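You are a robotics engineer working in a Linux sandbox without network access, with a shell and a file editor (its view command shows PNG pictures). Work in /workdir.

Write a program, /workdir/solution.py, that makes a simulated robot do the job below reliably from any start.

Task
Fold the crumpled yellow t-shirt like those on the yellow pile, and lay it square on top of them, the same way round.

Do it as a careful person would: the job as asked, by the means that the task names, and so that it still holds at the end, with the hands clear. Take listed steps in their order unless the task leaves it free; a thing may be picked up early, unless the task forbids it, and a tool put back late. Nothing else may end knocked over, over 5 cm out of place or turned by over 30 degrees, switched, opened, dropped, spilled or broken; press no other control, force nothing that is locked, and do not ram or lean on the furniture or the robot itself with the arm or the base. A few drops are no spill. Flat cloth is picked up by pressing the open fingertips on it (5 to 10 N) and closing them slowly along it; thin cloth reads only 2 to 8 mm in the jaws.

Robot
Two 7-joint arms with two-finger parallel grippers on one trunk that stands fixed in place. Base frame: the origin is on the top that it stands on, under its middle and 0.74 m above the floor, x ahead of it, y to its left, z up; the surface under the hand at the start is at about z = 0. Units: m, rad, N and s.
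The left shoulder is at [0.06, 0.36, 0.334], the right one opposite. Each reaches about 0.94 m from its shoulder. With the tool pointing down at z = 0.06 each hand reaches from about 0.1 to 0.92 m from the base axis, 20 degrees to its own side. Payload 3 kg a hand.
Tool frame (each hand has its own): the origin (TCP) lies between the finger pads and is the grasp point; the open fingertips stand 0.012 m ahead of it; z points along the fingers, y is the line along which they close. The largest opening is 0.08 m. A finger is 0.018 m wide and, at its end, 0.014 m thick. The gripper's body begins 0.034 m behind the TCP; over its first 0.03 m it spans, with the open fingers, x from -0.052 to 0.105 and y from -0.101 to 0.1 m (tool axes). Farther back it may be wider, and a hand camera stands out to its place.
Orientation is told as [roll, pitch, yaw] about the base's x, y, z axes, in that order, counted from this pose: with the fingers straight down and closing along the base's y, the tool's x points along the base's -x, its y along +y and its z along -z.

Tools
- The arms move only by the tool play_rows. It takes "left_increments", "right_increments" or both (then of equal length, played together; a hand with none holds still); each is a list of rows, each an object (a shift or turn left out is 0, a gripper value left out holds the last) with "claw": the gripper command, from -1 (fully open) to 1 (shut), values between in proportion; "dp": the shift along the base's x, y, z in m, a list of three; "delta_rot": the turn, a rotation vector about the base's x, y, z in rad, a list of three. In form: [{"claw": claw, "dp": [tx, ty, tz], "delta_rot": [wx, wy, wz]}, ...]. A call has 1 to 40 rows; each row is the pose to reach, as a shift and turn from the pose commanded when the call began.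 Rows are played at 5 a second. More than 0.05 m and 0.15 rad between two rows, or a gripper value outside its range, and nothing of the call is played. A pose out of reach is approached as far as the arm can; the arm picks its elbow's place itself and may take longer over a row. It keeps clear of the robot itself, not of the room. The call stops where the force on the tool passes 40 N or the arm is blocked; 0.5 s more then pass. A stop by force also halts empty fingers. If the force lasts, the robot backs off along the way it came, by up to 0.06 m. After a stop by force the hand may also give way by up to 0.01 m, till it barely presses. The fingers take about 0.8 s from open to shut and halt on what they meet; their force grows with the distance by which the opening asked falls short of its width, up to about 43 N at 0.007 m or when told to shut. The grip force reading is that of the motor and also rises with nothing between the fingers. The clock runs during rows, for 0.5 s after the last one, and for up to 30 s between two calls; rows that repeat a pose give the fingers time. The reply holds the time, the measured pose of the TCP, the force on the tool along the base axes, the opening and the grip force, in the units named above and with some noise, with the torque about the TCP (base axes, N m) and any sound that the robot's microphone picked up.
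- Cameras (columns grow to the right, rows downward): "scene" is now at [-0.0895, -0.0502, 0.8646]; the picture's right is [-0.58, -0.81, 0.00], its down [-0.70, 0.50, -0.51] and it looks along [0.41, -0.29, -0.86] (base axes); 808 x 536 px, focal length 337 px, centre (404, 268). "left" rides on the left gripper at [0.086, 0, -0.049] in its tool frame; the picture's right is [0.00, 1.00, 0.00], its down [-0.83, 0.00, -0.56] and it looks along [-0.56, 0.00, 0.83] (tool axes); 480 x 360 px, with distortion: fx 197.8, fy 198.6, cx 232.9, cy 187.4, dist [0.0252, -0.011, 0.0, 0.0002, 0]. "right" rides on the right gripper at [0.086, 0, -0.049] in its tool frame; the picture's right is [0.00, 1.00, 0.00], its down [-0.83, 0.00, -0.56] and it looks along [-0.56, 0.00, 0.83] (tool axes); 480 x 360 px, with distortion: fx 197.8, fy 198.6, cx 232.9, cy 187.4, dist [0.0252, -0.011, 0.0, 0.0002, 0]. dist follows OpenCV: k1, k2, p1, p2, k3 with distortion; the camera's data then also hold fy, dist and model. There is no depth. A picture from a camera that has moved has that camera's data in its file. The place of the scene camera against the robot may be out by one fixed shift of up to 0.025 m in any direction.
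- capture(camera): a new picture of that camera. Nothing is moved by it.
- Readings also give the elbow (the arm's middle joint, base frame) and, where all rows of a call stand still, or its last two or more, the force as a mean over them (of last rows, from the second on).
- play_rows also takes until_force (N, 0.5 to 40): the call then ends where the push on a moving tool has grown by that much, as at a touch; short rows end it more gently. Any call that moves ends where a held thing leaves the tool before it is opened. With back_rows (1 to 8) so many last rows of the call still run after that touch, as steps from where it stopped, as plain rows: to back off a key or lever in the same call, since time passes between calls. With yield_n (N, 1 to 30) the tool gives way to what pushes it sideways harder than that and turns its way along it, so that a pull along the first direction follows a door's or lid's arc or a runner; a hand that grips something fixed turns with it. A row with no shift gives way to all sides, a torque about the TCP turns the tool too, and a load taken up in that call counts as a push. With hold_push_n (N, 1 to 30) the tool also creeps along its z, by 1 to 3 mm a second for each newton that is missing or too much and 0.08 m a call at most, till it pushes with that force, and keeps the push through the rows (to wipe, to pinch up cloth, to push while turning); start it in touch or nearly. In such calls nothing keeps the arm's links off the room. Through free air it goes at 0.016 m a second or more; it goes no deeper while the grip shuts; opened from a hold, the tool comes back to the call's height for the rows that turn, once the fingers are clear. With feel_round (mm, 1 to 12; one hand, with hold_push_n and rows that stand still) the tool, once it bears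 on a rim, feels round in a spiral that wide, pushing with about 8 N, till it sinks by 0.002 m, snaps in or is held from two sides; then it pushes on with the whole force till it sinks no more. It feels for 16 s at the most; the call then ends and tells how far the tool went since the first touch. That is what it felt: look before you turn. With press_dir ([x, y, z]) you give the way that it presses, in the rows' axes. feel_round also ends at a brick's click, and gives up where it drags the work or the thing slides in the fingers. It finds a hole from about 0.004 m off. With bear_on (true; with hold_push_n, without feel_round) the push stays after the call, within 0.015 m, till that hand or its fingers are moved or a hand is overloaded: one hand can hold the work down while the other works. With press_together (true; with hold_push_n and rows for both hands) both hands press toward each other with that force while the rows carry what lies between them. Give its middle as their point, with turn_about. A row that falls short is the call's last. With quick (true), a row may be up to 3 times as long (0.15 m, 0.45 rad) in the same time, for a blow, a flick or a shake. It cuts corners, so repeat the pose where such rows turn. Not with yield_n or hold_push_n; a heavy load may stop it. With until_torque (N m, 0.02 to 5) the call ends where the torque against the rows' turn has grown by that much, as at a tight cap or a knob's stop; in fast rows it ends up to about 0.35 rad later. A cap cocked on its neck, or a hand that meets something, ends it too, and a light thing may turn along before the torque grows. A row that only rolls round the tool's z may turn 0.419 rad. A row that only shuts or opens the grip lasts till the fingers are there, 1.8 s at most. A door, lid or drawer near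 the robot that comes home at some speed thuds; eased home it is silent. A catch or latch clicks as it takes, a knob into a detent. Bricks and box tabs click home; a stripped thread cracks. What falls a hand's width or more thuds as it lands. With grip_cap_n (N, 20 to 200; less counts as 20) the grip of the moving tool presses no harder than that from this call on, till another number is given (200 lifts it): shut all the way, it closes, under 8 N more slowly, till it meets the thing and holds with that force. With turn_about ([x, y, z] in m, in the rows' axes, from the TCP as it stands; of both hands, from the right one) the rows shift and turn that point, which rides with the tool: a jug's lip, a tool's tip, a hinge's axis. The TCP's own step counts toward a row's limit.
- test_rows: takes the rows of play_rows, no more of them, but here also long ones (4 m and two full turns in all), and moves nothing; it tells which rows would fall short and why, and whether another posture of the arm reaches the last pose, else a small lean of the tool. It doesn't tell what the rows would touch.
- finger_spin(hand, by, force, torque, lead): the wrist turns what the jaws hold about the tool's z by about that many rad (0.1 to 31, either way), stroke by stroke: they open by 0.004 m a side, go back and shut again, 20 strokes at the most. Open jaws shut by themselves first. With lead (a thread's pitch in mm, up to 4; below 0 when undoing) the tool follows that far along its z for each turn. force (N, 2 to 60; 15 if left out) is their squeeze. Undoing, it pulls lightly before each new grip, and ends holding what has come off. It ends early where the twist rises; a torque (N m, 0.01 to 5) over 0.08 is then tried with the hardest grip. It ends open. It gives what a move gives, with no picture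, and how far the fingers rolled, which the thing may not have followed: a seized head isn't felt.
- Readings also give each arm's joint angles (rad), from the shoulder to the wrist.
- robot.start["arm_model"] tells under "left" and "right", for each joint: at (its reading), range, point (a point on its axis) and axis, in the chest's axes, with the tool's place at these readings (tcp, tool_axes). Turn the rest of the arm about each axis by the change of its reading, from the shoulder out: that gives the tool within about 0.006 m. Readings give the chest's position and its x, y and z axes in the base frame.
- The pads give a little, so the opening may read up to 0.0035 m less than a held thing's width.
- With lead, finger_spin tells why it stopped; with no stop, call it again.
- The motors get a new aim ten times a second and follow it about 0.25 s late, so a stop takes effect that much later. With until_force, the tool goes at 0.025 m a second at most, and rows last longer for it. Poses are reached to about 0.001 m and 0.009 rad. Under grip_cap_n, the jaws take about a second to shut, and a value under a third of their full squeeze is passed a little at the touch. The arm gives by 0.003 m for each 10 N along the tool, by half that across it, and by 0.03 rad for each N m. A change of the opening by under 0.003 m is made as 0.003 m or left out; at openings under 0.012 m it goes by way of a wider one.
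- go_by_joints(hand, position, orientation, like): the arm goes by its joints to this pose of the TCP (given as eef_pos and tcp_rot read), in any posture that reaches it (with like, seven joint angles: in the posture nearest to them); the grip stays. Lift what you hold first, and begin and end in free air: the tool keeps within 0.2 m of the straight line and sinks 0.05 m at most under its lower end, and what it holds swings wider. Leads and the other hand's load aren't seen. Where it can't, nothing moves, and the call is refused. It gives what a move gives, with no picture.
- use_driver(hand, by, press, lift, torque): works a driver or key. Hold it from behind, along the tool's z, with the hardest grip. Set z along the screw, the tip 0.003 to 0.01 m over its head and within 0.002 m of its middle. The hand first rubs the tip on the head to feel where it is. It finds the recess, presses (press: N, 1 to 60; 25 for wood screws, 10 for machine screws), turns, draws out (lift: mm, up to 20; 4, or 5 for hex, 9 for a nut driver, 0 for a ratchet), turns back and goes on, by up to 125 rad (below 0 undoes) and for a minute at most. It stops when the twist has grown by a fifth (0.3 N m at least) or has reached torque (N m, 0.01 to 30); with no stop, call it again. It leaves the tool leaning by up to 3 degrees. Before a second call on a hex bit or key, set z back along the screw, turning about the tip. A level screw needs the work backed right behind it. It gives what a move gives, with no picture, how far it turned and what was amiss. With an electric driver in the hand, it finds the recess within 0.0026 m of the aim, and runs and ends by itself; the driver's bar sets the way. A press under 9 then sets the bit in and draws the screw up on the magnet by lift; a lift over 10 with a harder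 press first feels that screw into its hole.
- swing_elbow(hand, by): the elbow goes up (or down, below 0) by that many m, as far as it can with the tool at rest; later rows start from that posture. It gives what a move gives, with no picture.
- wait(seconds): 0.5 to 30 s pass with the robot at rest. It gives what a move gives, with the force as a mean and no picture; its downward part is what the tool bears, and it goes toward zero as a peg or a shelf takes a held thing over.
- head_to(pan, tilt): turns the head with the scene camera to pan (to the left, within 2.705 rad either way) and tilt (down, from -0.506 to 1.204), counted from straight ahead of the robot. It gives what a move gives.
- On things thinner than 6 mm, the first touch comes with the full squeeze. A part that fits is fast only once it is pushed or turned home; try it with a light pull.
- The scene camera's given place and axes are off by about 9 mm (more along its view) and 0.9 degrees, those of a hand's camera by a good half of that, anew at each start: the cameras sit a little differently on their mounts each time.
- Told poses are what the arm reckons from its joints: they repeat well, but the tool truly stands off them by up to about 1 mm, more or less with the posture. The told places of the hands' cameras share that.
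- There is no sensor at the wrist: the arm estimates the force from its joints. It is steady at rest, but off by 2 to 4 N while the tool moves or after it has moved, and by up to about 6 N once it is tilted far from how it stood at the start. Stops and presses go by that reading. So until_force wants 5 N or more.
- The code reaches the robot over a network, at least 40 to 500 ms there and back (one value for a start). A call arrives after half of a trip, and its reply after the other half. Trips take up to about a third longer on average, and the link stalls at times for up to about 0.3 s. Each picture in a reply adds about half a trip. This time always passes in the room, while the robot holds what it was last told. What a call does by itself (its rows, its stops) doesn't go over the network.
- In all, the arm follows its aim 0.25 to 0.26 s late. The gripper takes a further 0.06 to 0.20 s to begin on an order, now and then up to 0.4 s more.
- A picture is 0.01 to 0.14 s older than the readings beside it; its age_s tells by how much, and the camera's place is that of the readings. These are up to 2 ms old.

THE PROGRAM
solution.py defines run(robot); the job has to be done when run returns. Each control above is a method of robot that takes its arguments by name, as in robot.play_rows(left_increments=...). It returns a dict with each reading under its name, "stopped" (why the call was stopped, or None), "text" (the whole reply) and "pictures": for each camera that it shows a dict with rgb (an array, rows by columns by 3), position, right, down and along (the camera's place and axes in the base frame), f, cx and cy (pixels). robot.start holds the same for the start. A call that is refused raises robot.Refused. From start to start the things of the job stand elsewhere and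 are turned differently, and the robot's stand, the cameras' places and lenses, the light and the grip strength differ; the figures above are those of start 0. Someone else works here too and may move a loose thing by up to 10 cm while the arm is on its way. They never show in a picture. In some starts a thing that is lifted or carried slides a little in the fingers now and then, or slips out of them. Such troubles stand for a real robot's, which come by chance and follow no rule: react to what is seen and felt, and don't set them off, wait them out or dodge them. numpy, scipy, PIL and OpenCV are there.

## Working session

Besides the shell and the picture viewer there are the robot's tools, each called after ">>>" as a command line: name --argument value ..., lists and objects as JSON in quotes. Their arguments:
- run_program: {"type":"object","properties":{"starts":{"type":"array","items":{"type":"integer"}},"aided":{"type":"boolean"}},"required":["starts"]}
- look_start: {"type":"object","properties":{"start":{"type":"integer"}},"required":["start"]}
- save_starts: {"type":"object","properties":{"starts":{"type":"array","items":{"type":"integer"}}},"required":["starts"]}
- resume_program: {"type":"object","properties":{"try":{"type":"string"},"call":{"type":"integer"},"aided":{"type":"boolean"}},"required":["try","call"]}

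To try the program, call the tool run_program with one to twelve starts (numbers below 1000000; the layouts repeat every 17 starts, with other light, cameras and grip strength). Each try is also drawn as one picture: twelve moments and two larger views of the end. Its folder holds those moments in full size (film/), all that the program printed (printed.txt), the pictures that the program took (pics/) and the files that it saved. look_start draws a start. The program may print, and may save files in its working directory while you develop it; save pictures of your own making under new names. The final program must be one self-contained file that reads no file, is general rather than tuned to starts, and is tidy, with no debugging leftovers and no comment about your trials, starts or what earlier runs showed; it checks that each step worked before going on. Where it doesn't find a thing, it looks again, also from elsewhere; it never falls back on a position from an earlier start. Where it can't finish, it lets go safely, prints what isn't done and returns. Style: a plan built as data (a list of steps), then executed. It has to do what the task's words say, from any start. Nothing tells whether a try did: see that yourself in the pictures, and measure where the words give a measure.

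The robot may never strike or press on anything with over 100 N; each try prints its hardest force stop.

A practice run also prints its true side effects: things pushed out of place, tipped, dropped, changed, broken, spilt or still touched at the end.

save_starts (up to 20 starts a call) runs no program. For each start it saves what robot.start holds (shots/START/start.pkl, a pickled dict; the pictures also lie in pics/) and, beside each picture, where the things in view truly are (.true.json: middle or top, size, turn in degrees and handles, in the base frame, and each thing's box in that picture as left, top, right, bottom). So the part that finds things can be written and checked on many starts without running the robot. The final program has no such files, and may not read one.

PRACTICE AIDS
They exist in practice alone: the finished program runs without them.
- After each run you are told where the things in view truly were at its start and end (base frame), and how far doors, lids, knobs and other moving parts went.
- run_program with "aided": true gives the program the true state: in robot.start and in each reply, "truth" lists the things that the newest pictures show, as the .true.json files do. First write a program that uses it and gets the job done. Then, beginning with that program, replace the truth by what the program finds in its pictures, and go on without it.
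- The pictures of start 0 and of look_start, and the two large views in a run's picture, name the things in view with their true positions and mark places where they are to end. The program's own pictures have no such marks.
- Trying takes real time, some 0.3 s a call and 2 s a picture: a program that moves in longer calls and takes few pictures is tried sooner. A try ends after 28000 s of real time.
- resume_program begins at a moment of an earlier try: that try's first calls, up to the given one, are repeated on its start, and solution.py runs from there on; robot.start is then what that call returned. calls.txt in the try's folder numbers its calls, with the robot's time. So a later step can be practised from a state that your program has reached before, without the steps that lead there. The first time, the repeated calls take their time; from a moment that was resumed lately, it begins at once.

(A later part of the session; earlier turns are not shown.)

```bash
cd /workdir && cat src/vision.py src/shirt.py
```

```text
# ---------------------------------------------------------------- pictures and maps

CELL = 0.002
MAP_LOW = np.array([-0.02, -0.80])
MAP_SHAPE = (320, 900)
MAP_XY = MAP_LOW + CELL * np.stack(np.indices(MAP_SHAPE), axis=-1)


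def disc(radius):
    size = 2 * round(radius / CELL) + 1
    return cv2.getStructuringElement(cv2.MORPH_ELLIPSE, (size, size))


def grow(mask, radius):
    return cv2.dilate(mask.astype(np.uint8), disc(radius)) > 0


def shrink(mask, radius):
    return cv2.erode(mask.astype(np.uint8), disc(radius)) > 0


def blobs(mask, least_area):
    """The connected parts of a mask, largest first."""
    count, labels, stats, _ = cv2.connectedComponentsWithStats(mask.astype(np.uint8))
    order = sorted(range(1, count), key=lambda k: -stats[k, cv2.CC_STAT_AREA])
    return [labels == k for k in order if stats[k, cv2.CC_STAT_AREA] * CELL ** 2 >= least_area]


def area_of(mask):
    return float(mask.sum()) * CELL ** 2


def paint(polygon):
    mask = np.zeros(MAP_SHAPE, np.uint8)
    cells = (np.asarray(polygon) - MAP_LOW) / CELL
    cv2.fillPoly(mask, [np.round(8 * cells[:, ::-1]).astype(np.int32)], 1, shift=3)
    return mask > 0


def sample(field, points):
    cells = (np.asarray(points) - MAP_LOW) / CELL
    return ndimage.map_coordinates(field, np.moveaxis(cells, -1, 0), order=1, mode="nearest")


def outline_of(mask):
    contours, _ = cv2.findContours(mask.astype(np.uint8), cv2.RETR_EXTERNAL, cv2.CHAIN_APPROX_NONE)
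    return MAP_LOW + CELL * max(contours, key=len)[:, 0, ::-1]


class View:
    """One picture with its camera; mount is the camera's error (shift, turn) in its own axes."""

    def __init__(self, name, picture, mount=np.zeros(6)):
        self.name, self.picture = name, picture
        told = np.column_stack([picture["right"], picture["down"], picture["along"]])
        self.axes = told @ Rotation.from_rotvec(mount[3:]).as_matrix()
        self.place = np.asarray(picture["position"], float) + told @ mount[:3]
        self.focal = np.array([picture["f"], picture.get("fy", picture["f"])])
        self.centre = np.array([picture["cx"], picture["cy"]])
        self.radial = picture.get("dist", [0.0, 0.0])[:2]

    def swell(self, ray):
        square = np.minimum((ray ** 2).sum(-1, keepdims=True), 3.0)
        return 1.0 + self.radial[0] * square + self.radial[1] * square ** 2

    def pixels(self, xy, z):
        local = (xy - self.place[:2]) @ self.axes[:2] + (z - self.place[2]) * self.axes[2]
        ray = local[..., :2] / np.maximum(local[..., 2:], 1e-3)
        return self.centre + self.focal * ray * self.swell(ray)

    def ground(self, pixels, z):
        seen = ray = (pixels - self.centre) / self.focal
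        for _ in range(3):
            ray = seen / self.swell(ray)
        sight = ray @ self.axes[:, :2].T + self.axes[:, 2]
        return self.place[:2] + sight[..., :2] * (z - self.place[2]) / sight[..., 2:]

    def map(self, z):
        """The picture redrawn from above on a level plane."""
        return Colours(self.picture["rgb"], self.pixels(MAP_XY, z))


def chroma(rgb):
    log = np.log(rgb + 8.0)
    return log[..., 0] - log[..., 1], log[..., 2] - log[..., 1], log.mean(-1)


class Colours:
    """A picture sampled at a grid of pixels and sorted by colour, measured against the table's blue."""

    def __init__(self, rgb, pixels):
        rgb = cv2.GaussianBlur(rgb.astype(np.float32), (0, 0), 0.6)
        red, blue, _ = chroma(rgb[::3, ::3])
        bluish = (blue - red > 0.25) & (blue > 0.1)
        usable = bluish.sum() > 200
        table_red, table_blue = (np.median(red[bluish]), np.median(blue[bluish])) if usable else (-0.18, 0.25)
        pixels = pixels.astype(np.float32)
        self.seen = ((pixels > 1) & (pixels < np.array(rgb.shape[1::-1]) - 2)).all(-1)
        self.rgb = cv2.remap(rgb, pixels[..., 0], pixels[..., 1], cv2.INTER_LINEAR)
        red, blue, self.light = chroma(self.rgb)
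        red, blue = red - table_red, blue - table_blue
        off_grey = red + 0.7 * blue
        self.table = self.seen & (np.abs(off_grey) < 0.08) & (blue > -0.11)
        self.yellow = self.seen & (blue < -0.5) & (red > 0.08) & (off_grey < -0.11)
        self.sun = self.seen & (red > 0.7) & (blue < -0.6)
        self.sea = self.seen & (off_grey < -0.11) & (red < 0.03) & (blue > -0.3)
        self.floor = self.seen & (off_grey > 0.12) & (blue > -0.58)
        self.cloth = self.seen & ((off_grey < -0.11) | (blue < -0.7) & (red > 0.3))

    def grain(self):
        """The table's fine mottling, and where it is clearly visible."""
        weight = shrink(cv2.medianBlur(self.table.astype(np.uint8), 5), 0.008).astype(np.float32)

        def smooth(sigma):
            return cv2.GaussianBlur(self.light * weight, (0, 0), sigma) / (cv2.GaussianBlur(weight, (0, 0), sigma) + 1e-4)

        return np.clip(smooth(1.2) - smooth(4.0), -0.012, 0.012) * weight, weight


def match_grain(first, second, reach):
    """Pairs of map points at which two maps show the same patch of table."""
    (grain_a, weight_a), (grain_b, weight_b) = first, second
    half, pairs = 22, []
    edge = half + reach
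    grain_b = np.pad(grain_b, edge)
    cover = cv2.blur(weight_a * weight_b, (2 * half + 1, 2 * half + 1))
    for i in range(half, MAP_SHAPE[0] - half, half):
        for j in range(half, MAP_SHAPE[1] - half, half):
            if cover[i, j] < 0.7:
                continue
            score = cv2.matchTemplate(grain_b[i:i + 2 * edge + 1, j:j + 2 * edge + 1],
                                      grain_a[i - half:i + half + 1, j - half:j + half + 1], cv2.TM_CCOEFF_NORMED)
            r, c = np.unravel_index(score.argmax(), score.shape)
            if score[r, c] < 0.35 or not (0 < r < 2 * reach and 0 < c < 2 * reach):
                continue
            fine = [0.5 * (before - after) / (before - 2 * peak + after - 1e-9)
                    for before, peak, after in (score[r - 1:r + 2, c], score[r, c - 1:c + 2])]
            pairs.append([MAP_XY[i, j], MAP_XY[i, j] + CELL * (np.array([r, c]) + fine - reach)])
    return np.array(pairs).reshape(-1, 2, 2)


def calibrate(shots):
    """Finds the mount errors under which all pictures show the table's grain at the same places."""
    names = ("scene",) + HANDS
    spread = np.array([[0.015] * 3 + [0.012] * 3] + [[0.004] * 3 + [0.007] * 3] * 2)
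    mounts = np.zeros((3, 6))

    def views_for(values):
        return [View(name, picture, values[names.index(name)]) for name, picture in shots]

    def gaps(values, matches):
        views = views_for(values)
        return np.concatenate([views[a].ground(pixels_a, 0.0) - views[b].ground(pixels_b, 0.0)
                               for a, b, pixels_a, pixels_b in matches])

    def misfit(scaled, matches, slack):
        gap = gaps(scaled.reshape(3, 6) * spread, matches) / slack
        return np.concatenate([(gap / np.sqrt(1.0 + (gap ** 2).sum(1, keepdims=True) / 4.0)).ravel(), scaled])

    agreeing = 0
    for reach, slacks in ((30, (0.02, 0.008, 0.003)), (5, (0.0015,))):
        views = views_for(mounts)
        grains = [view.map(0.0).grain() for view in views]
        matches = []
        for b in range(len(views)):
            for a in range(b):
                if views[a].name != "scene" or views[b].name != "scene":
                    pairs = match_grain(grains[a], grains[b], reach)
                    matches.append((a, b, views[a].pixels(pairs[:, 0], 0.0), views[b].pixels(pairs[:, 1], 0.0)))
        for slack in slacks:
            mounts = spread * optimize.least_squares(misfit, (mounts / spread).ravel(), args=(matches, slack),
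                                                     max_nfev=15).x.reshape(3, 6)
        agreeing = int((np.linalg.norm(gaps(mounts, matches), axis=1) < 0.003).sum())
    return dict(zip(names, mounts)), agreeing


# ---------------------------------------------------------------- the shirt's cut

# Points of the flat shirt are (down from the neck line, across from the middle), in m.
HALF_CUT = [(0.010, 0.0), (0.0, 0.054), (0.055, 0.155), (0.115, 0.250), (0.197, 0.203), (0.182, 0.158), (0.420, 0.152)]
CUT = np.array(HALF_CUT + [(down, -side) for down, side in HALF_CUT[:0:-1]])
CUT_LOW, CUT_CELL = np.array([-0.2, -0.45]), 0.001


def cut_distances():
    inside = np.zeros((820, 900), np.uint8)
    cv2.fillPoly(inside, [np.round((CUT - CUT_LOW) / CUT_CELL)[:, ::-1].astype(np.int32)], 1)
    return CUT_CELL * (ndimage.distance_transform_edt(1 - inside) - ndimage.distance_transform_edt(inside))


CUT_DISTANCE = cut_distances()


def outside_cut(points):
    """How far points of the shirt's plane lie outside its outline; below 0 inside."""
    cells = np.moveaxis((points - CUT_LOW) / CUT_CELL, -1, 0)
    return ndimage.map_coordinates(CUT_DISTANCE, cells, order=1, mode="nearest")


def along_outline(polygon, step):
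    ends = np.roll(polygon, -1, axis=0)
    return np.vstack([np.linspace(a, b, max(1, round(np.linalg.norm(b - a) / step)), endpoint=False)
                      for a, b in zip(polygon, ends)])


class Drape:
    """The shirt lying doubled along a crease: the line's origin and direction on the table, and in the cut."""

    def __init__(self, origin, along, place):
        self.origin, self.along, self.place = origin, along, np.asarray(place, float)
        self.inward = across(along) * -np.sign(across(along)[0])

    def crease_axes(self):
        along = direction(self.place[2])
        return np.array([along, across(along)])

    def in_crease(self, points):
        """Points of the cut as (along the crease, to its left)."""
        return (np.asarray(points) - self.place[:2]) @ self.crease_axes().T

    def on_table(self, points):
        local = self.in_crease(points)
        return self.origin + local[..., :1] * self.along + np.abs(local[..., 1:]) * self.inward

    def in_cut(self, xy, half):
        local = np.stack([(xy - self.origin) @ self.along, half * (xy - self.origin) @ self.inward], -1)
        return self.place[:2] + local @ self.crease_axes()

    def outside(self, xy):
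        return np.minimum(outside_cut(self.in_cut(xy, 1.0)), outside_cut(self.in_cut(xy, -1.0)))


def fit_drape(cloth, bare, ends):
    """The drape that best explains the cloth and the bare table before two hands, and its mean error in m."""
    origin, along, span = (ends[0] + ends[1]) / 2, unit(ends[0] - ends[1]), np.linalg.norm(ends[0] - ends[1])
    inward = Drape(origin, along, np.zeros(3)).inward
    clear = (MAP_XY - origin) @ inward > 0.03
    rim = MAP_XY[cloth & ~shrink(cloth, CELL) & grow(bare, 0.008) & clear]
    known = ((cloth | bare) & clear & grow(cloth, 0.12))[::4, ::4]
    xy, covered = MAP_XY[::4, ::4][known], cloth[::4, ::4][known]

    def mismatch(place):
        return np.count_nonzero((Drape(origin, along, place).outside(xy) < 0) != covered)

    def gaps(place):
        drape = Drape(origin, along, place)
        outside = drape.outside(xy)
        return np.concatenate([drape.outside(rim), np.where((outside < 0) != covered, outside, 0.0),
                               outside_cut(drape.in_cut(np.array(ends), 1.0)) + 0.012])

    edge = along_outline(CUT, 0.02)
    places = [np.append((a + b) / 2, heading(a - b)) for a in edge[edge[:, 1] >= 0] for b in edge
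              if -0.005 < np.linalg.norm(a - b) - span < 0.06]
    places += [place + [0.0, 0.0, math.pi] for place in places]
    if not places or len(rim) < 50:
        return None, math.inf
    best = min((optimize.least_squares(gaps, place, loss="soft_l1", f_scale=0.004, x_scale=[1, 1, 5], max_nfev=25)
                for place in sorted(places, key=mismatch)[:8]), key=lambda result: result.cost)
    return Drape(origin, along, best.x), float(np.abs(best.fun).sum() / len(rim))
```

```bash
cd /workdir && cat src/dev.py src/lib.py src/exp.py; ls runs tools
```

```text
import os, re, pickle
START = int(re.search(r'start(\d+)', os.getcwd()).group(1)) if 'start' in os.getcwd() else -1
def log(*a):
    with open('log.txt', 'a') as f: print(*a, file=f)
class Log:
    """development wrapper"""
    def __init__(self, robot):
        self._r = robot; self.start = robot.start; self.Refused = robot.Refused; self.t0 = time.time(); self.n = 0
        self.truth = robot.start.get('truth')
    def shirt(self):
        return [t for t in self.truth if 'own_corners' in t][0]
    def __getattr__(self, name):
        f = getattr(self._r, name)
        def g(**kw):
            res = f(**kw); self.n += 1
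            s = f"#{self.n} {name} {kw.get('camera','')} real {time.time()-self.t0:.0f} clock {res.get('clock')} {res.get('stopped') or ''}"
            if 'clock' in res:
                for h in HANDS:
                    if name != 'play_rows' or h + '_increments' in kw:
                        s += f"\n      {h[0]} {res[h+'_eef_pos']} {res[h+'_tcp_rot']} F{res[h+'_ft_force']} w{res[h+'_width']} g{res[h+'_gripper_force']}"
                        s += f"\n        q{h[0]} {res[h+'_joint angles']}"
                extra = [l for l in res['text'].split('\n') if not l.startswith(('left', 'right', 'chest', 'clock', 'head'))]
                if extra: s += '\n      ' + str(extra)
            if res.get('truth'):
                if any('own_corners' in t for t in res['truth']):
                    self.truth = res['truth']; t = self.shirt()
                    if 'clock' in res: s += f"\n      T {t['own_corners']} neck {t['neck']} open {t['lies_open']} top {t['top_z']}"
            log(s)
            return res
        return g
_dbg = [0]
def draw(rgb, mask=None, pts=(), name='', lines=()):
    im = np.clip(rgb, 0, 255).astype(np.uint8)[..., ::-1].copy()
    if mask is not None:
        im[mask & ~shrink(mask, CELL)] = (255, 0, 255)
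    for l in lines:
        cv2.polylines(im, [np.round((np.asarray(l) - MAP_LOW) / CELL)[:, ::-1].astype(np.int32)], True, (0, 255, 0), 1)
    for p in pts:
        cv2.circle(im, tuple(int(v) for v in ((np.asarray(p) - MAP_LOW) / CELL)[::-1]), 3, (0, 0, 255), -1)
    im = im[::-1, ::-1].copy()
    cv2.putText(im, f'{START}/{_dbg[0]} {name}', (200, 14), 0, .5, (0, 255, 255))
    cv2.imwrite(f'dbg{_dbg[0]:02d}.png', im); _dbg[0] += 1


FOLD = 0.092
HEM = 0.41
KEYS = [(np.array([down, side * wide]), unit([out[0], side * out[1]]), name + '+-'[side < 0]) for side in (1, -1)
        for down, wide, out, name in ((HEM, FOLD, (1, 0), 'H'), (0.021, FOLD, (-0.88, 0.48), 'P'), (0.115, 0.25, (-0.3, 1), 'S'))]
Sight = namedtuple("Sight", "cloth bare sun sea rgb")
YAW = INWARD_YAW

def tips(mask, radius=0.03):
    pts = outline_of(mask)
    k = disc(radius).astype(np.float32); k /= k.sum()
    inside = sample(cv2.filter2D(mask.astype(np.float32), -1, k), pts)
    return pts, inside
def tip_axis(mask, p, radius=0.04):
    xy = MAP_XY[mask]; near = xy[np.linalg.norm(xy-p, axis=1) < radius]
    return unit(p - near.mean(0))
def snap(mask, p, out, reach=0.025):
    t = np.arange(-reach, reach, 0.0005)
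    v = sample(cv2.GaussianBlur(mask.astype(np.float32),(0,0),1.0), p + t[:,None]*out) > 0.5
    cross = np.flatnonzero(v[:-1] & ~v[1:])
    return None if not len(cross) else p + t[cross[np.abs(t[cross]).argmin()]]*out

def hold_cost(u, v):
    if u[0] < v[0]: u, v = v, u
    if u[0] < 0.35 or v[0] > 0.14 or np.linalg.norm(u-v) < 0.35: return math.inf
    side = np.sign(u[1])
    return min(abs(side*v[1]-FOLD) + 0.5*abs(side*u[1]-FOLD), 0.09 + np.linalg.norm(v - [0.115, -side*0.25]))

class X:
    def __init__(s, robot, src=None):
        s.robot = Log(robot); s.a = Arms(s.robot)
        if src:
            s.mounts, s.pc, s.edge = pickle.load(open(f'/workdir/runs/{src}/survey.pkl','rb'))
            s.setup()
            for h in HANDS: s.a.goal[h] = Pose(s.a.goal[h].xy, s.a.goal[h].z, s.a.goal[h].yaw)
    def setup(s):
        s.box = s.pc + np.array([[.125,.105],[.125,-.11],[-.135,-.11],[-.135,.105]])
        s.yc = min(0.0, s.pc[1]-0.33)
        pickle.dump(s.mounts, open('mounts.pkl','wb')); pickle.dump((s.mounts, s.pc, s.edge), open('survey.pkl','wb'))
    def survey(s):
        a = s.a
        s.robot.head_to(pan=0, tilt=1.1)
        a.to(dict(left=Pose((0.44,0.42),0.30,0,(-0.5,0)), right=Pose((0.44,-0.22),0.30,0,(-0.5,0))),speed=0.5).rest(0.4).play()
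        shots = [(c, s.shot(c)) for c in HANDS]
        a.to(dict(left=Pose((0.38,0.25),0.26,YAW['left']), right=Pose((0.38,-0.28),0.26,YAW['right'])),speed=0.5).rest(0.4).play()
        shots += [(c, s.shot(c)) for c in ('scene','left','right')]
        s.mounts, n = calibrate(shots)
        M = View('left', shots[0][1], s.mounts['left']).map(0.035); s.pc = MAP_XY[blobs(M.sun,0.0008)[0]].mean(0) - [0.026,0]
        T = blobs(shrink(View('scene', shots[2][1], s.mounts['scene']).map(0).table, 0.004), 0.01)[0]
        s.edge = float(np.median(np.where(T, MAP_XY[...,0], 0).max(0)[np.abs(MAP_XY[0,:,1])<0.15])) + 0.004
        log('edge', s.edge, 'pile', s.pc, n); s.setup()
    def shot(s, c): return s.robot.capture(camera=c)['pictures'][c]
    def look(s, cams=('scene',), z=0.004):
        cloth = np.zeros(MAP_SHAPE,bool); table = cloth.copy(); first=None
        for c in cams:
            v = View(c, s.shot(c), s.mounts[c]); m = v.map(z)
            sh = np.vstack([s.box, v.ground(v.pixels(s.box,0.045), z)])
            ok = ~paint(cv2.convexHull(sh.astype(np.float32))[:,0])
            cloth |= m.cloth & grow(m.yellow,0.03) & ok; table |= (m.table | m.floor & (MAP_XY[...,0]>s.edge-0.01)) & ok
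            first = first or m
        mask = ndimage.binary_fill_holes(shrink(grow(cloth & ~table,0.004),0.004))
        mask = blobs(grow(shrink(mask,0.002),0.002), 0.002)[0]
        return Sight(mask, table & ~mask, first.sun & mask, first.sea & shrink(mask, 0.006), first.rgb)
    def pinch(s, grips, z=0.0135, gap=0.05, inset=0.005, yaws={}):
        a = s.a; above = {}
        for h,(p,d) in grips.items():
            d = unit(d); xy = np.array(p) - inset*d
            lean = np.linalg.norm(eased(h, Pose(xy, z, 0)).lean)
            if lean*abs(d[0]) > 0.05:
                d = np.array([np.sign(d[0])*0.05/lean, np.copysign(math.sqrt(1-(0.05/lean)**2), d[1])])
            above[h] = Pose(xy, 0.10, wrap(heading(d)-math.pi/2, yaws.get(h, 0.7*YAW[h]), math.pi))
        a.to(above, speed=0.6, opening={h: gap for h in grips})
        a.to({h: g.at(0.03) for h,g in above.items()}, speed=0.4)
        a.to({h: g.at(z) for h,g in above.items()}, speed=0.06).rest(0.2).play()
        a.rest(0.2, {h:0 for h in grips}).play()
    def release(s, hands):
        a = s.a
        a.rest(0.2, {h:0.05 for h in hands})
        a.to({h: a.goal[h].at(a.goal[h].z+0.08) for h in hands}, speed=0.4)
    def two(s, l, r, speed=0.24, yaw=None):
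        yaw = yaw or {h: s.a.goal[h].yaw for h in HANDS}
        return s.a.to(dict(left=Pose(l[:2], l[2], yaw['left']), right=Pose(r[:2], r[2], yaw['right'])), speed=speed)
    def park(s, h): return Pose((0.42, SIDE[h]*0.42), 0.25, YAW[h])
    def straighten(s, h):
        q = list(s.a.state[h+'_joint angles'])
        if abs(q[2]) > 0.2:
            like = [q[0]+q[2], q[1], 0.0, q[3], 0.0, q[5], q[6]]
            s.a.state = s.robot.go_by_joints(hand=h, position=s.a.state[h+'_eef_pos'], orientation=s.a.state[h+'_tcp_rot'], like=like)
    def show(s, name='', cams=('scene',)):
        v = s.look(cams); draw(v.rgb, v.cloth, name=name); return v
    def both(s, x, z, span, yaw): return {h: Pose((x, s.yc+SIDE[h]*span/2), z, yaw[h]) for h in HANDS}
    def gap(s): return np.linalg.norm(s.a.aim['left'].position-s.a.aim['right'].position)
    def come_back(s, hands):
        a = s.a
        a.to({h: Pose((s.edge-0.05, a.goal[h].xy[1]), 0.05, a.goal[h].yaw) for h in hands}, speed=0.24)
    def strip(s, p, d, z=0.0135):
        a = s.a
        a.to({'left': s.park('left')}, speed=0.6)
        s.pinch({'right': (p, d)}, z=z)
        y0 = min(0.17, s.pc[1]-0.2); Y = YAW['right']
        a.to({'right': a.goal['right'].at(0.15)}, speed=0.5)
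        a.to({'right': Pose((0.33, y0), 0.56, Y)}, speed=0.5).rest(0.4)
        a.to({'right': Pose((0.33, y0), 0.47, Y)}, speed=0.3)
        a.to({'right': Pose((0.38, y0-0.52), 0.07, Y), 'left': Pose((0.40,y0+0.14),0.24,YAW['left'])}, speed=0.35).play()
        s.straighten('left')
        v = s.look(('scene','left'))
        pts, ins = tips(v.cloth); dist = np.linalg.norm(pts-a.aim['right'].xy,axis=1)
        i = (dist - 0.15*ins).argmax(); p = pts[i]
        d = tip_axis(v.cloth, p); draw(v.rgb, v.cloth, [p], f'len {dist[i]:.3f} {dist.max():.3f} w {a.width("right")}')
        s.pinch({'left': (p, d)}, gap=0.04, inset=0.002)
        return s.gap() + 0.005
    def spread(s, span, yaw, end, drop=0.37, z=0.03):
        a = s.a
        a.to({h: a.goal[h].at(0.10) for h in HANDS}, speed=0.4)
        a.to(s.both(0.33,0.25,min(span,s.gap()+0.03),yaw),speed=0.4).to(s.both(end-0.37,drop+0.03,span,yaw),speed=0.3).rest(1.0)
        a.to(s.both(end-0.37,drop-0.03,span,yaw),speed=0.24).to(s.both(end-0.05,0.05,span,yaw),speed=0.24).to(s.both(end,z,span,yaw),speed=0.15).play()
    def fit(s):
        v = s.look(); ends = [s.a.aim[h].xy for h in HANDS]
        d, err = fit_drape(v.cloth, v.bare, ends)
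        log('fit', err, d and d.in_cut(np.array(ends),1.0).round(3).tolist(), 'sun', area_of(v.sun))
        return v, d, err
    def choose(s, v, d):
        opts = []
        for k, out, name in KEYS:
            side = d.in_crease(k)[1]
            zone = d.on_table(np.array([k+0.02*out, k, k-0.03*out])); o = unit(zone[0]-zone[2])
            p = snap(v.cloth, zone[1], o)
            if abs(side) > 0.07 and p is not None and outside_cut(d.in_cut(zone, -np.sign(side))).min() > 0.015:
                opts.append((k, p, o, name))
        held = {h: (d.in_cut(s.a.aim[h].xy, 1.0), s.a.aim[h].xy, None, 'held') for h in HANDS}
        pairs = [(l, r) for l in opts+[held['left']] for r in opts+[held['right']]
                 if l[1][1]-r[1][1] > 0.12 and (l[2] is not None or r[2] is not None)]
        if not pairs: return None
        best = min(pairs, key=lambda lr: hold_cost(lr[0][0], lr[1][0]))
        return dict(zip(HANDS, best)) if hold_cost(best[0][0], best[1][0]) < 0.2 else None
    def unfold(s, cycles=6):
        a = s.a
        v = s.look(('scene','left','right'), 0.01)
        pts, ins = tips(v.cloth); p = pts[ins.argmin()]
        span = s.strip(p, tip_axis(v.cloth,p), 0.015); yaw = dict(YAW); final = False
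        for k in range(cycles):
            s.spread(span, yaw, s.edge-0.015 if final else s.edge+0.06, z=0.018 if final else 0.03)
            v, d, err = s.fit()
            pick = s.choose(v, d) if err < 0.014 else None
            line = [d.on_table(along_outline(CUT,0.01))] if d else []
            if final:
                draw(v.rgb, v.cloth, [], f'FINAL {err:.4f}', line); return
            if pick is None:
                pts, ins = tips(v.cloth); i = (-pts[:,0] - 0.3*ins).argmax(); p = pts[i]
                draw(v.rgb, v.cloth, [p], f'poor {err:.4f}', line)
                s.come_back(HANDS); s.release(HANDS)
                span = s.strip(p, tip_axis(v.cloth,p)); yaw = dict(YAW)
                continue
            new = [h for h in HANDS if pick[h][2] is not None]
            draw(v.rgb, v.cloth, [pick[h][1] for h in new], f'{err:.4f} {pick["left"][3]} {pick["right"][3]}', line)
            s.come_back(new); s.release(new)
            turn = math.pi/2 - heading(pick['left'][1]-pick['right'][1])
            s.pinch({h: pick[h][1:3] for h in new}, gap=0.04, inset=0.002, yaws={h: 0.4*YAW[h]-turn for h in new})
            final = hold_cost(pick['left'][0], pick['right'][0]) < 0.001 and area_of(v.sun) > 0.0008
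            ends = [pick[h][0] for h in HANDS]
            span = np.linalg.norm(ends[0]-ends[1]) - 0.008*len(new)
            for h in new: yaw[h] = a.goal[h].yaw + turn

def run(robot):
    x = X(robot); x.survey(); x.unfold(5)
runs:
002_start1
003_start4
004_start4
005_start4
006_start0
006_start1
006_start10
006_start11
006_start12
006_start15
006_start16
006_start2
006_start4
006_start5
007_start10
007_start12
007_start16
007_start4
007_start5
007_start9
008_start0
008_start10
008_start16
008_start4
008_start5
008_start9
009_start16
010_start0
010_start10
010_start16
010_start4
010_start5
010_start9

tools:
dbg.py
fake.py
kin.py
qdata.py
show.py
t_cal.py
t_fit.py
vis.py
zoom.py
```

```bash
cd /workdir && cat tools/dbg.py tools/show.py tools/zoom.py tools/fake.py; ls runs/010_start4 runs/010_start4/film; python3 tools/dbg.py 010 4,5
```

```text
import sys,glob
sys.path.insert(0,'/workdir/tools')
from vis import *
import re
n=int(sys.argv[1]); only=[int(x) for x in sys.argv[2].split(',')] if len(sys.argv)>2 and sys.argv[2]!='-' else None
lo=int(sys.argv[3]) if len(sys.argv)>3 else 0; hi=int(sys.argv[4]) if len(sys.argv)>4 else 999
runs=sorted(glob.glob(f'/workdir/runs/{n:03d}_*'),key=lambda r:int(re.search(r'start(\d+)',r).group(1)))
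ims=[]
for r in runs:
    if only and int(re.search(r'start(\d+)',r).group(1)) not in only: continue
    fs=sorted(glob.glob(r+'/dbg*.png'))[lo:hi]
    for f in fs:
        im=cv2.imread(f)
        if im.shape[1]==900:
            t=im[:20,195:575].copy(); im=im[:270,335:715].copy(); im[-20:]=t
        ims.append(im)
im=tile(ims,max(1,min(len(ims),1900//max(i.shape[1] for i in ims))))
cv2.imwrite('/workdir/pics/o.png',im)
import sys,glob,re
sys.path.insert(0,'/workdir/tools')
from vis import *
run=sorted(glob.glob(f'/workdir/runs/{int(sys.argv[1]):03d}_*'))[0]
fs=sorted(glob.glob(run+'/pics/*.png'))
lo=int(sys.argv[2]) if len(sys.argv)>2 else 1; hi=int(sys.argv[3]) if len(sys.argv)>3 else 9999
fs=[f for f in fs if lo<=int(f.split('/')[-1][:3])<=hi]
ims=[]
for f in fs:
    im=cv2.imread(f)
    im=cv2.resize(im,(640,int(640*im.shape[0]/im.shape[1])),interpolation=cv2.INTER_AREA if 'scene' in f else cv2.INTER_CUBIC)
    cv2.putText(im,f.split('/')[-1],(5,20),0,.6,(0,255,255),2); ims.append(im)
cv2.imwrite('/workdir/pics/o.png',tile(ims,3)); print([f.split('/')[-1] for f in fs])
# zoom.py MOUNTRUN z xlo xhi ylo yhi png...  -> calibrated top views with a grid
import sys,pickle,glob; sys.path.insert(0,'/workdir/tools')
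from vis import *
exec(open('/workdir/src/motion.py').read()); exec(open('/workdir/src/vision.py').read())
def top(png,mounts,z,xr,yr,res=0.001):
    n=png[:-4].split('_')[-1]; pic=load(png); v=View(n,pic,mounts[n])
    xs=np.arange(xr[1],xr[0],-res); ys=np.arange(yr[1],yr[0],-res)
    uv=v.pixels(np.stack(np.meshgrid(xs,ys,indexing='ij'),-1),z).astype(np.float32)
    im=cv2.remap(np.ascontiguousarray(pic['rgb'][...,::-1]),uv[...,0],uv[...,1],cv2.INTER_CUBIC); o=im.copy()
    for x in np.arange(np.ceil(xr[0]*20),np.floor(xr[1]*20)+1)/20:
        r=int(round((xr[1]-x)/res)); cv2.line(o,(0,r),(im.shape[1],r),(255,255,255),1)
        for I in (im,o): cv2.putText(I,f'{x:.2f}',(2,r-2),0,.4,(255,255,255))
    for y in np.arange(np.ceil(yr[0]*20),np.floor(yr[1]*20)+1)/20:
        c=int(round((yr[1]-y)/res)); cv2.line(o,(c,0),(c,im.shape[0]),(255,255,255),1)
        for I in (im,o): cv2.putText(I,f'{y:.2f}',(c+2,12),0,.35,(255,255,255))
    im=cv2.addWeighted(im,.85,o,.15,0); cv2.putText(im,'/'.join(png.split('/')[-3::2]),(40,im.shape[0]-8),0,.5,(0,255,255))
    return im
if __name__=='__main__':
    a=sys.argv; z,x0,x1,y0,y1=map(float,a[2:7])
    ims=[top(p,pickle.load(open((f'/workdir/runs/{a[1]}' if a[1]!='-' else p.split('/pics')[0])+'/mounts.pkl','rb')),z,(x0,x1),(y0,y1)) for p in a[7:]]
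    im=tile(ims,min(len(ims),max(1,1900//ims[0].shape[1])))
    cv2.imwrite('/workdir/pics/o.png',im)
# dry run of solution.py against a kinematic dummy: checks row limits and code paths
import sys,pickle,os,numpy as np,glob
sys.path.insert(0,'/workdir/tools')
from vis import load
from scipy.spatial.transform import Rotation as R
class Fake:
    class Refused(Exception): pass
    def __init__(s,run):
        n=int(run.split('start')[1]); s.start=pickle.load(open(f'/workdir/shots/{n%17}/start.pkl','rb')); s.st={k:v for k,v in s.start.items() if k!='pictures'}
        s.pics={c:[f for f in sorted(glob.glob(run+f'/pics/*_{c}.png'))[1:]] for c in('scene','left','right')}; s.st['clock']=0.
    def head_to(s,**k): return dict(s.st)
    def wait(s,**k): return dict(s.st)
    def go_by_joints(s,hand,position,orientation,like=None):
        s.st[hand+'_eef_pos']=list(position); s.st[hand+'_tcp_rot']=list(orientation); return dict(s.st)
    def capture(s,camera):
        l=s.pics[camera]; f=l.pop(0) if len(l)>1 else l[0]
        return dict(pictures={camera:load(f)},stopped=None,text='')
    def play_rows(s,quick=False,**k):
        for h in('left','right'):
            rows=k.get(h+'_increments')
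            if not rows: continue
            assert len(rows)<=40
            p=np.zeros(3); r=R.identity(); m=3 if quick else 1
            for x in rows:
                q=R.from_rotvec(x['delta_rot']); assert np.linalg.norm(x['dp']-p)<=.05*m,(h,x,p); assert (q*r.inv()).magnitude()<=.15*m,(h,x,(q*r.inv()).magnitude())
                p=np.array(x['dp']); r=q
                if 'claw' in x: s.st[h+'_width']=max(.003,.04*(1-x['claw']))
            s.st[h+'_eef_pos']=list(np.round(s.st[h+'_eef_pos']+p,6)); s.st[h+'_tcp_rot']=list(np.round((r*R.from_euler('xyz',s.st[h+'_tcp_rot'])).as_euler('xyz'),6))
            s.st[h+'_ft_force']=[0,0,max(0,(0.016-s.st[h+'_eef_pos'][2])*3000)]
            n=len(rows)
        s.st['clock']+=.2*n+.5
        return dict(s.st)
if __name__=='__main__':
    run=sys.argv[1]; d='/tmp/fake_start'+run.split('start')[1]; os.makedirs(d,exist_ok=True); os.chdir(d); os.system('rm -f *')
    import runpy; f=Fake('/workdir/runs/'+run); runpy.run_path('/workdir/solution.py')['run'](f); print('ok clock',f.st['clock'])
runs/010_start4:
calls.txt
dbg00.png
dbg01.png
dbg02.png
dbg03.png
dbg04.png
dbg05.png
dbg06.png
dbg07.png
dbg08.png
film
film.png
log.txt
mounts.pkl
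pics
printed.txt
solution.py
survey.pkl

runs/010_start4/film:
00_0s.png
01_7s.png
02_21s.png
03_35s.png
04_51s.png
05_68s.png
06_82s.png
07_99s.png
08_107s.png
09_117s.png
10_144s.png
11_151s.png
```

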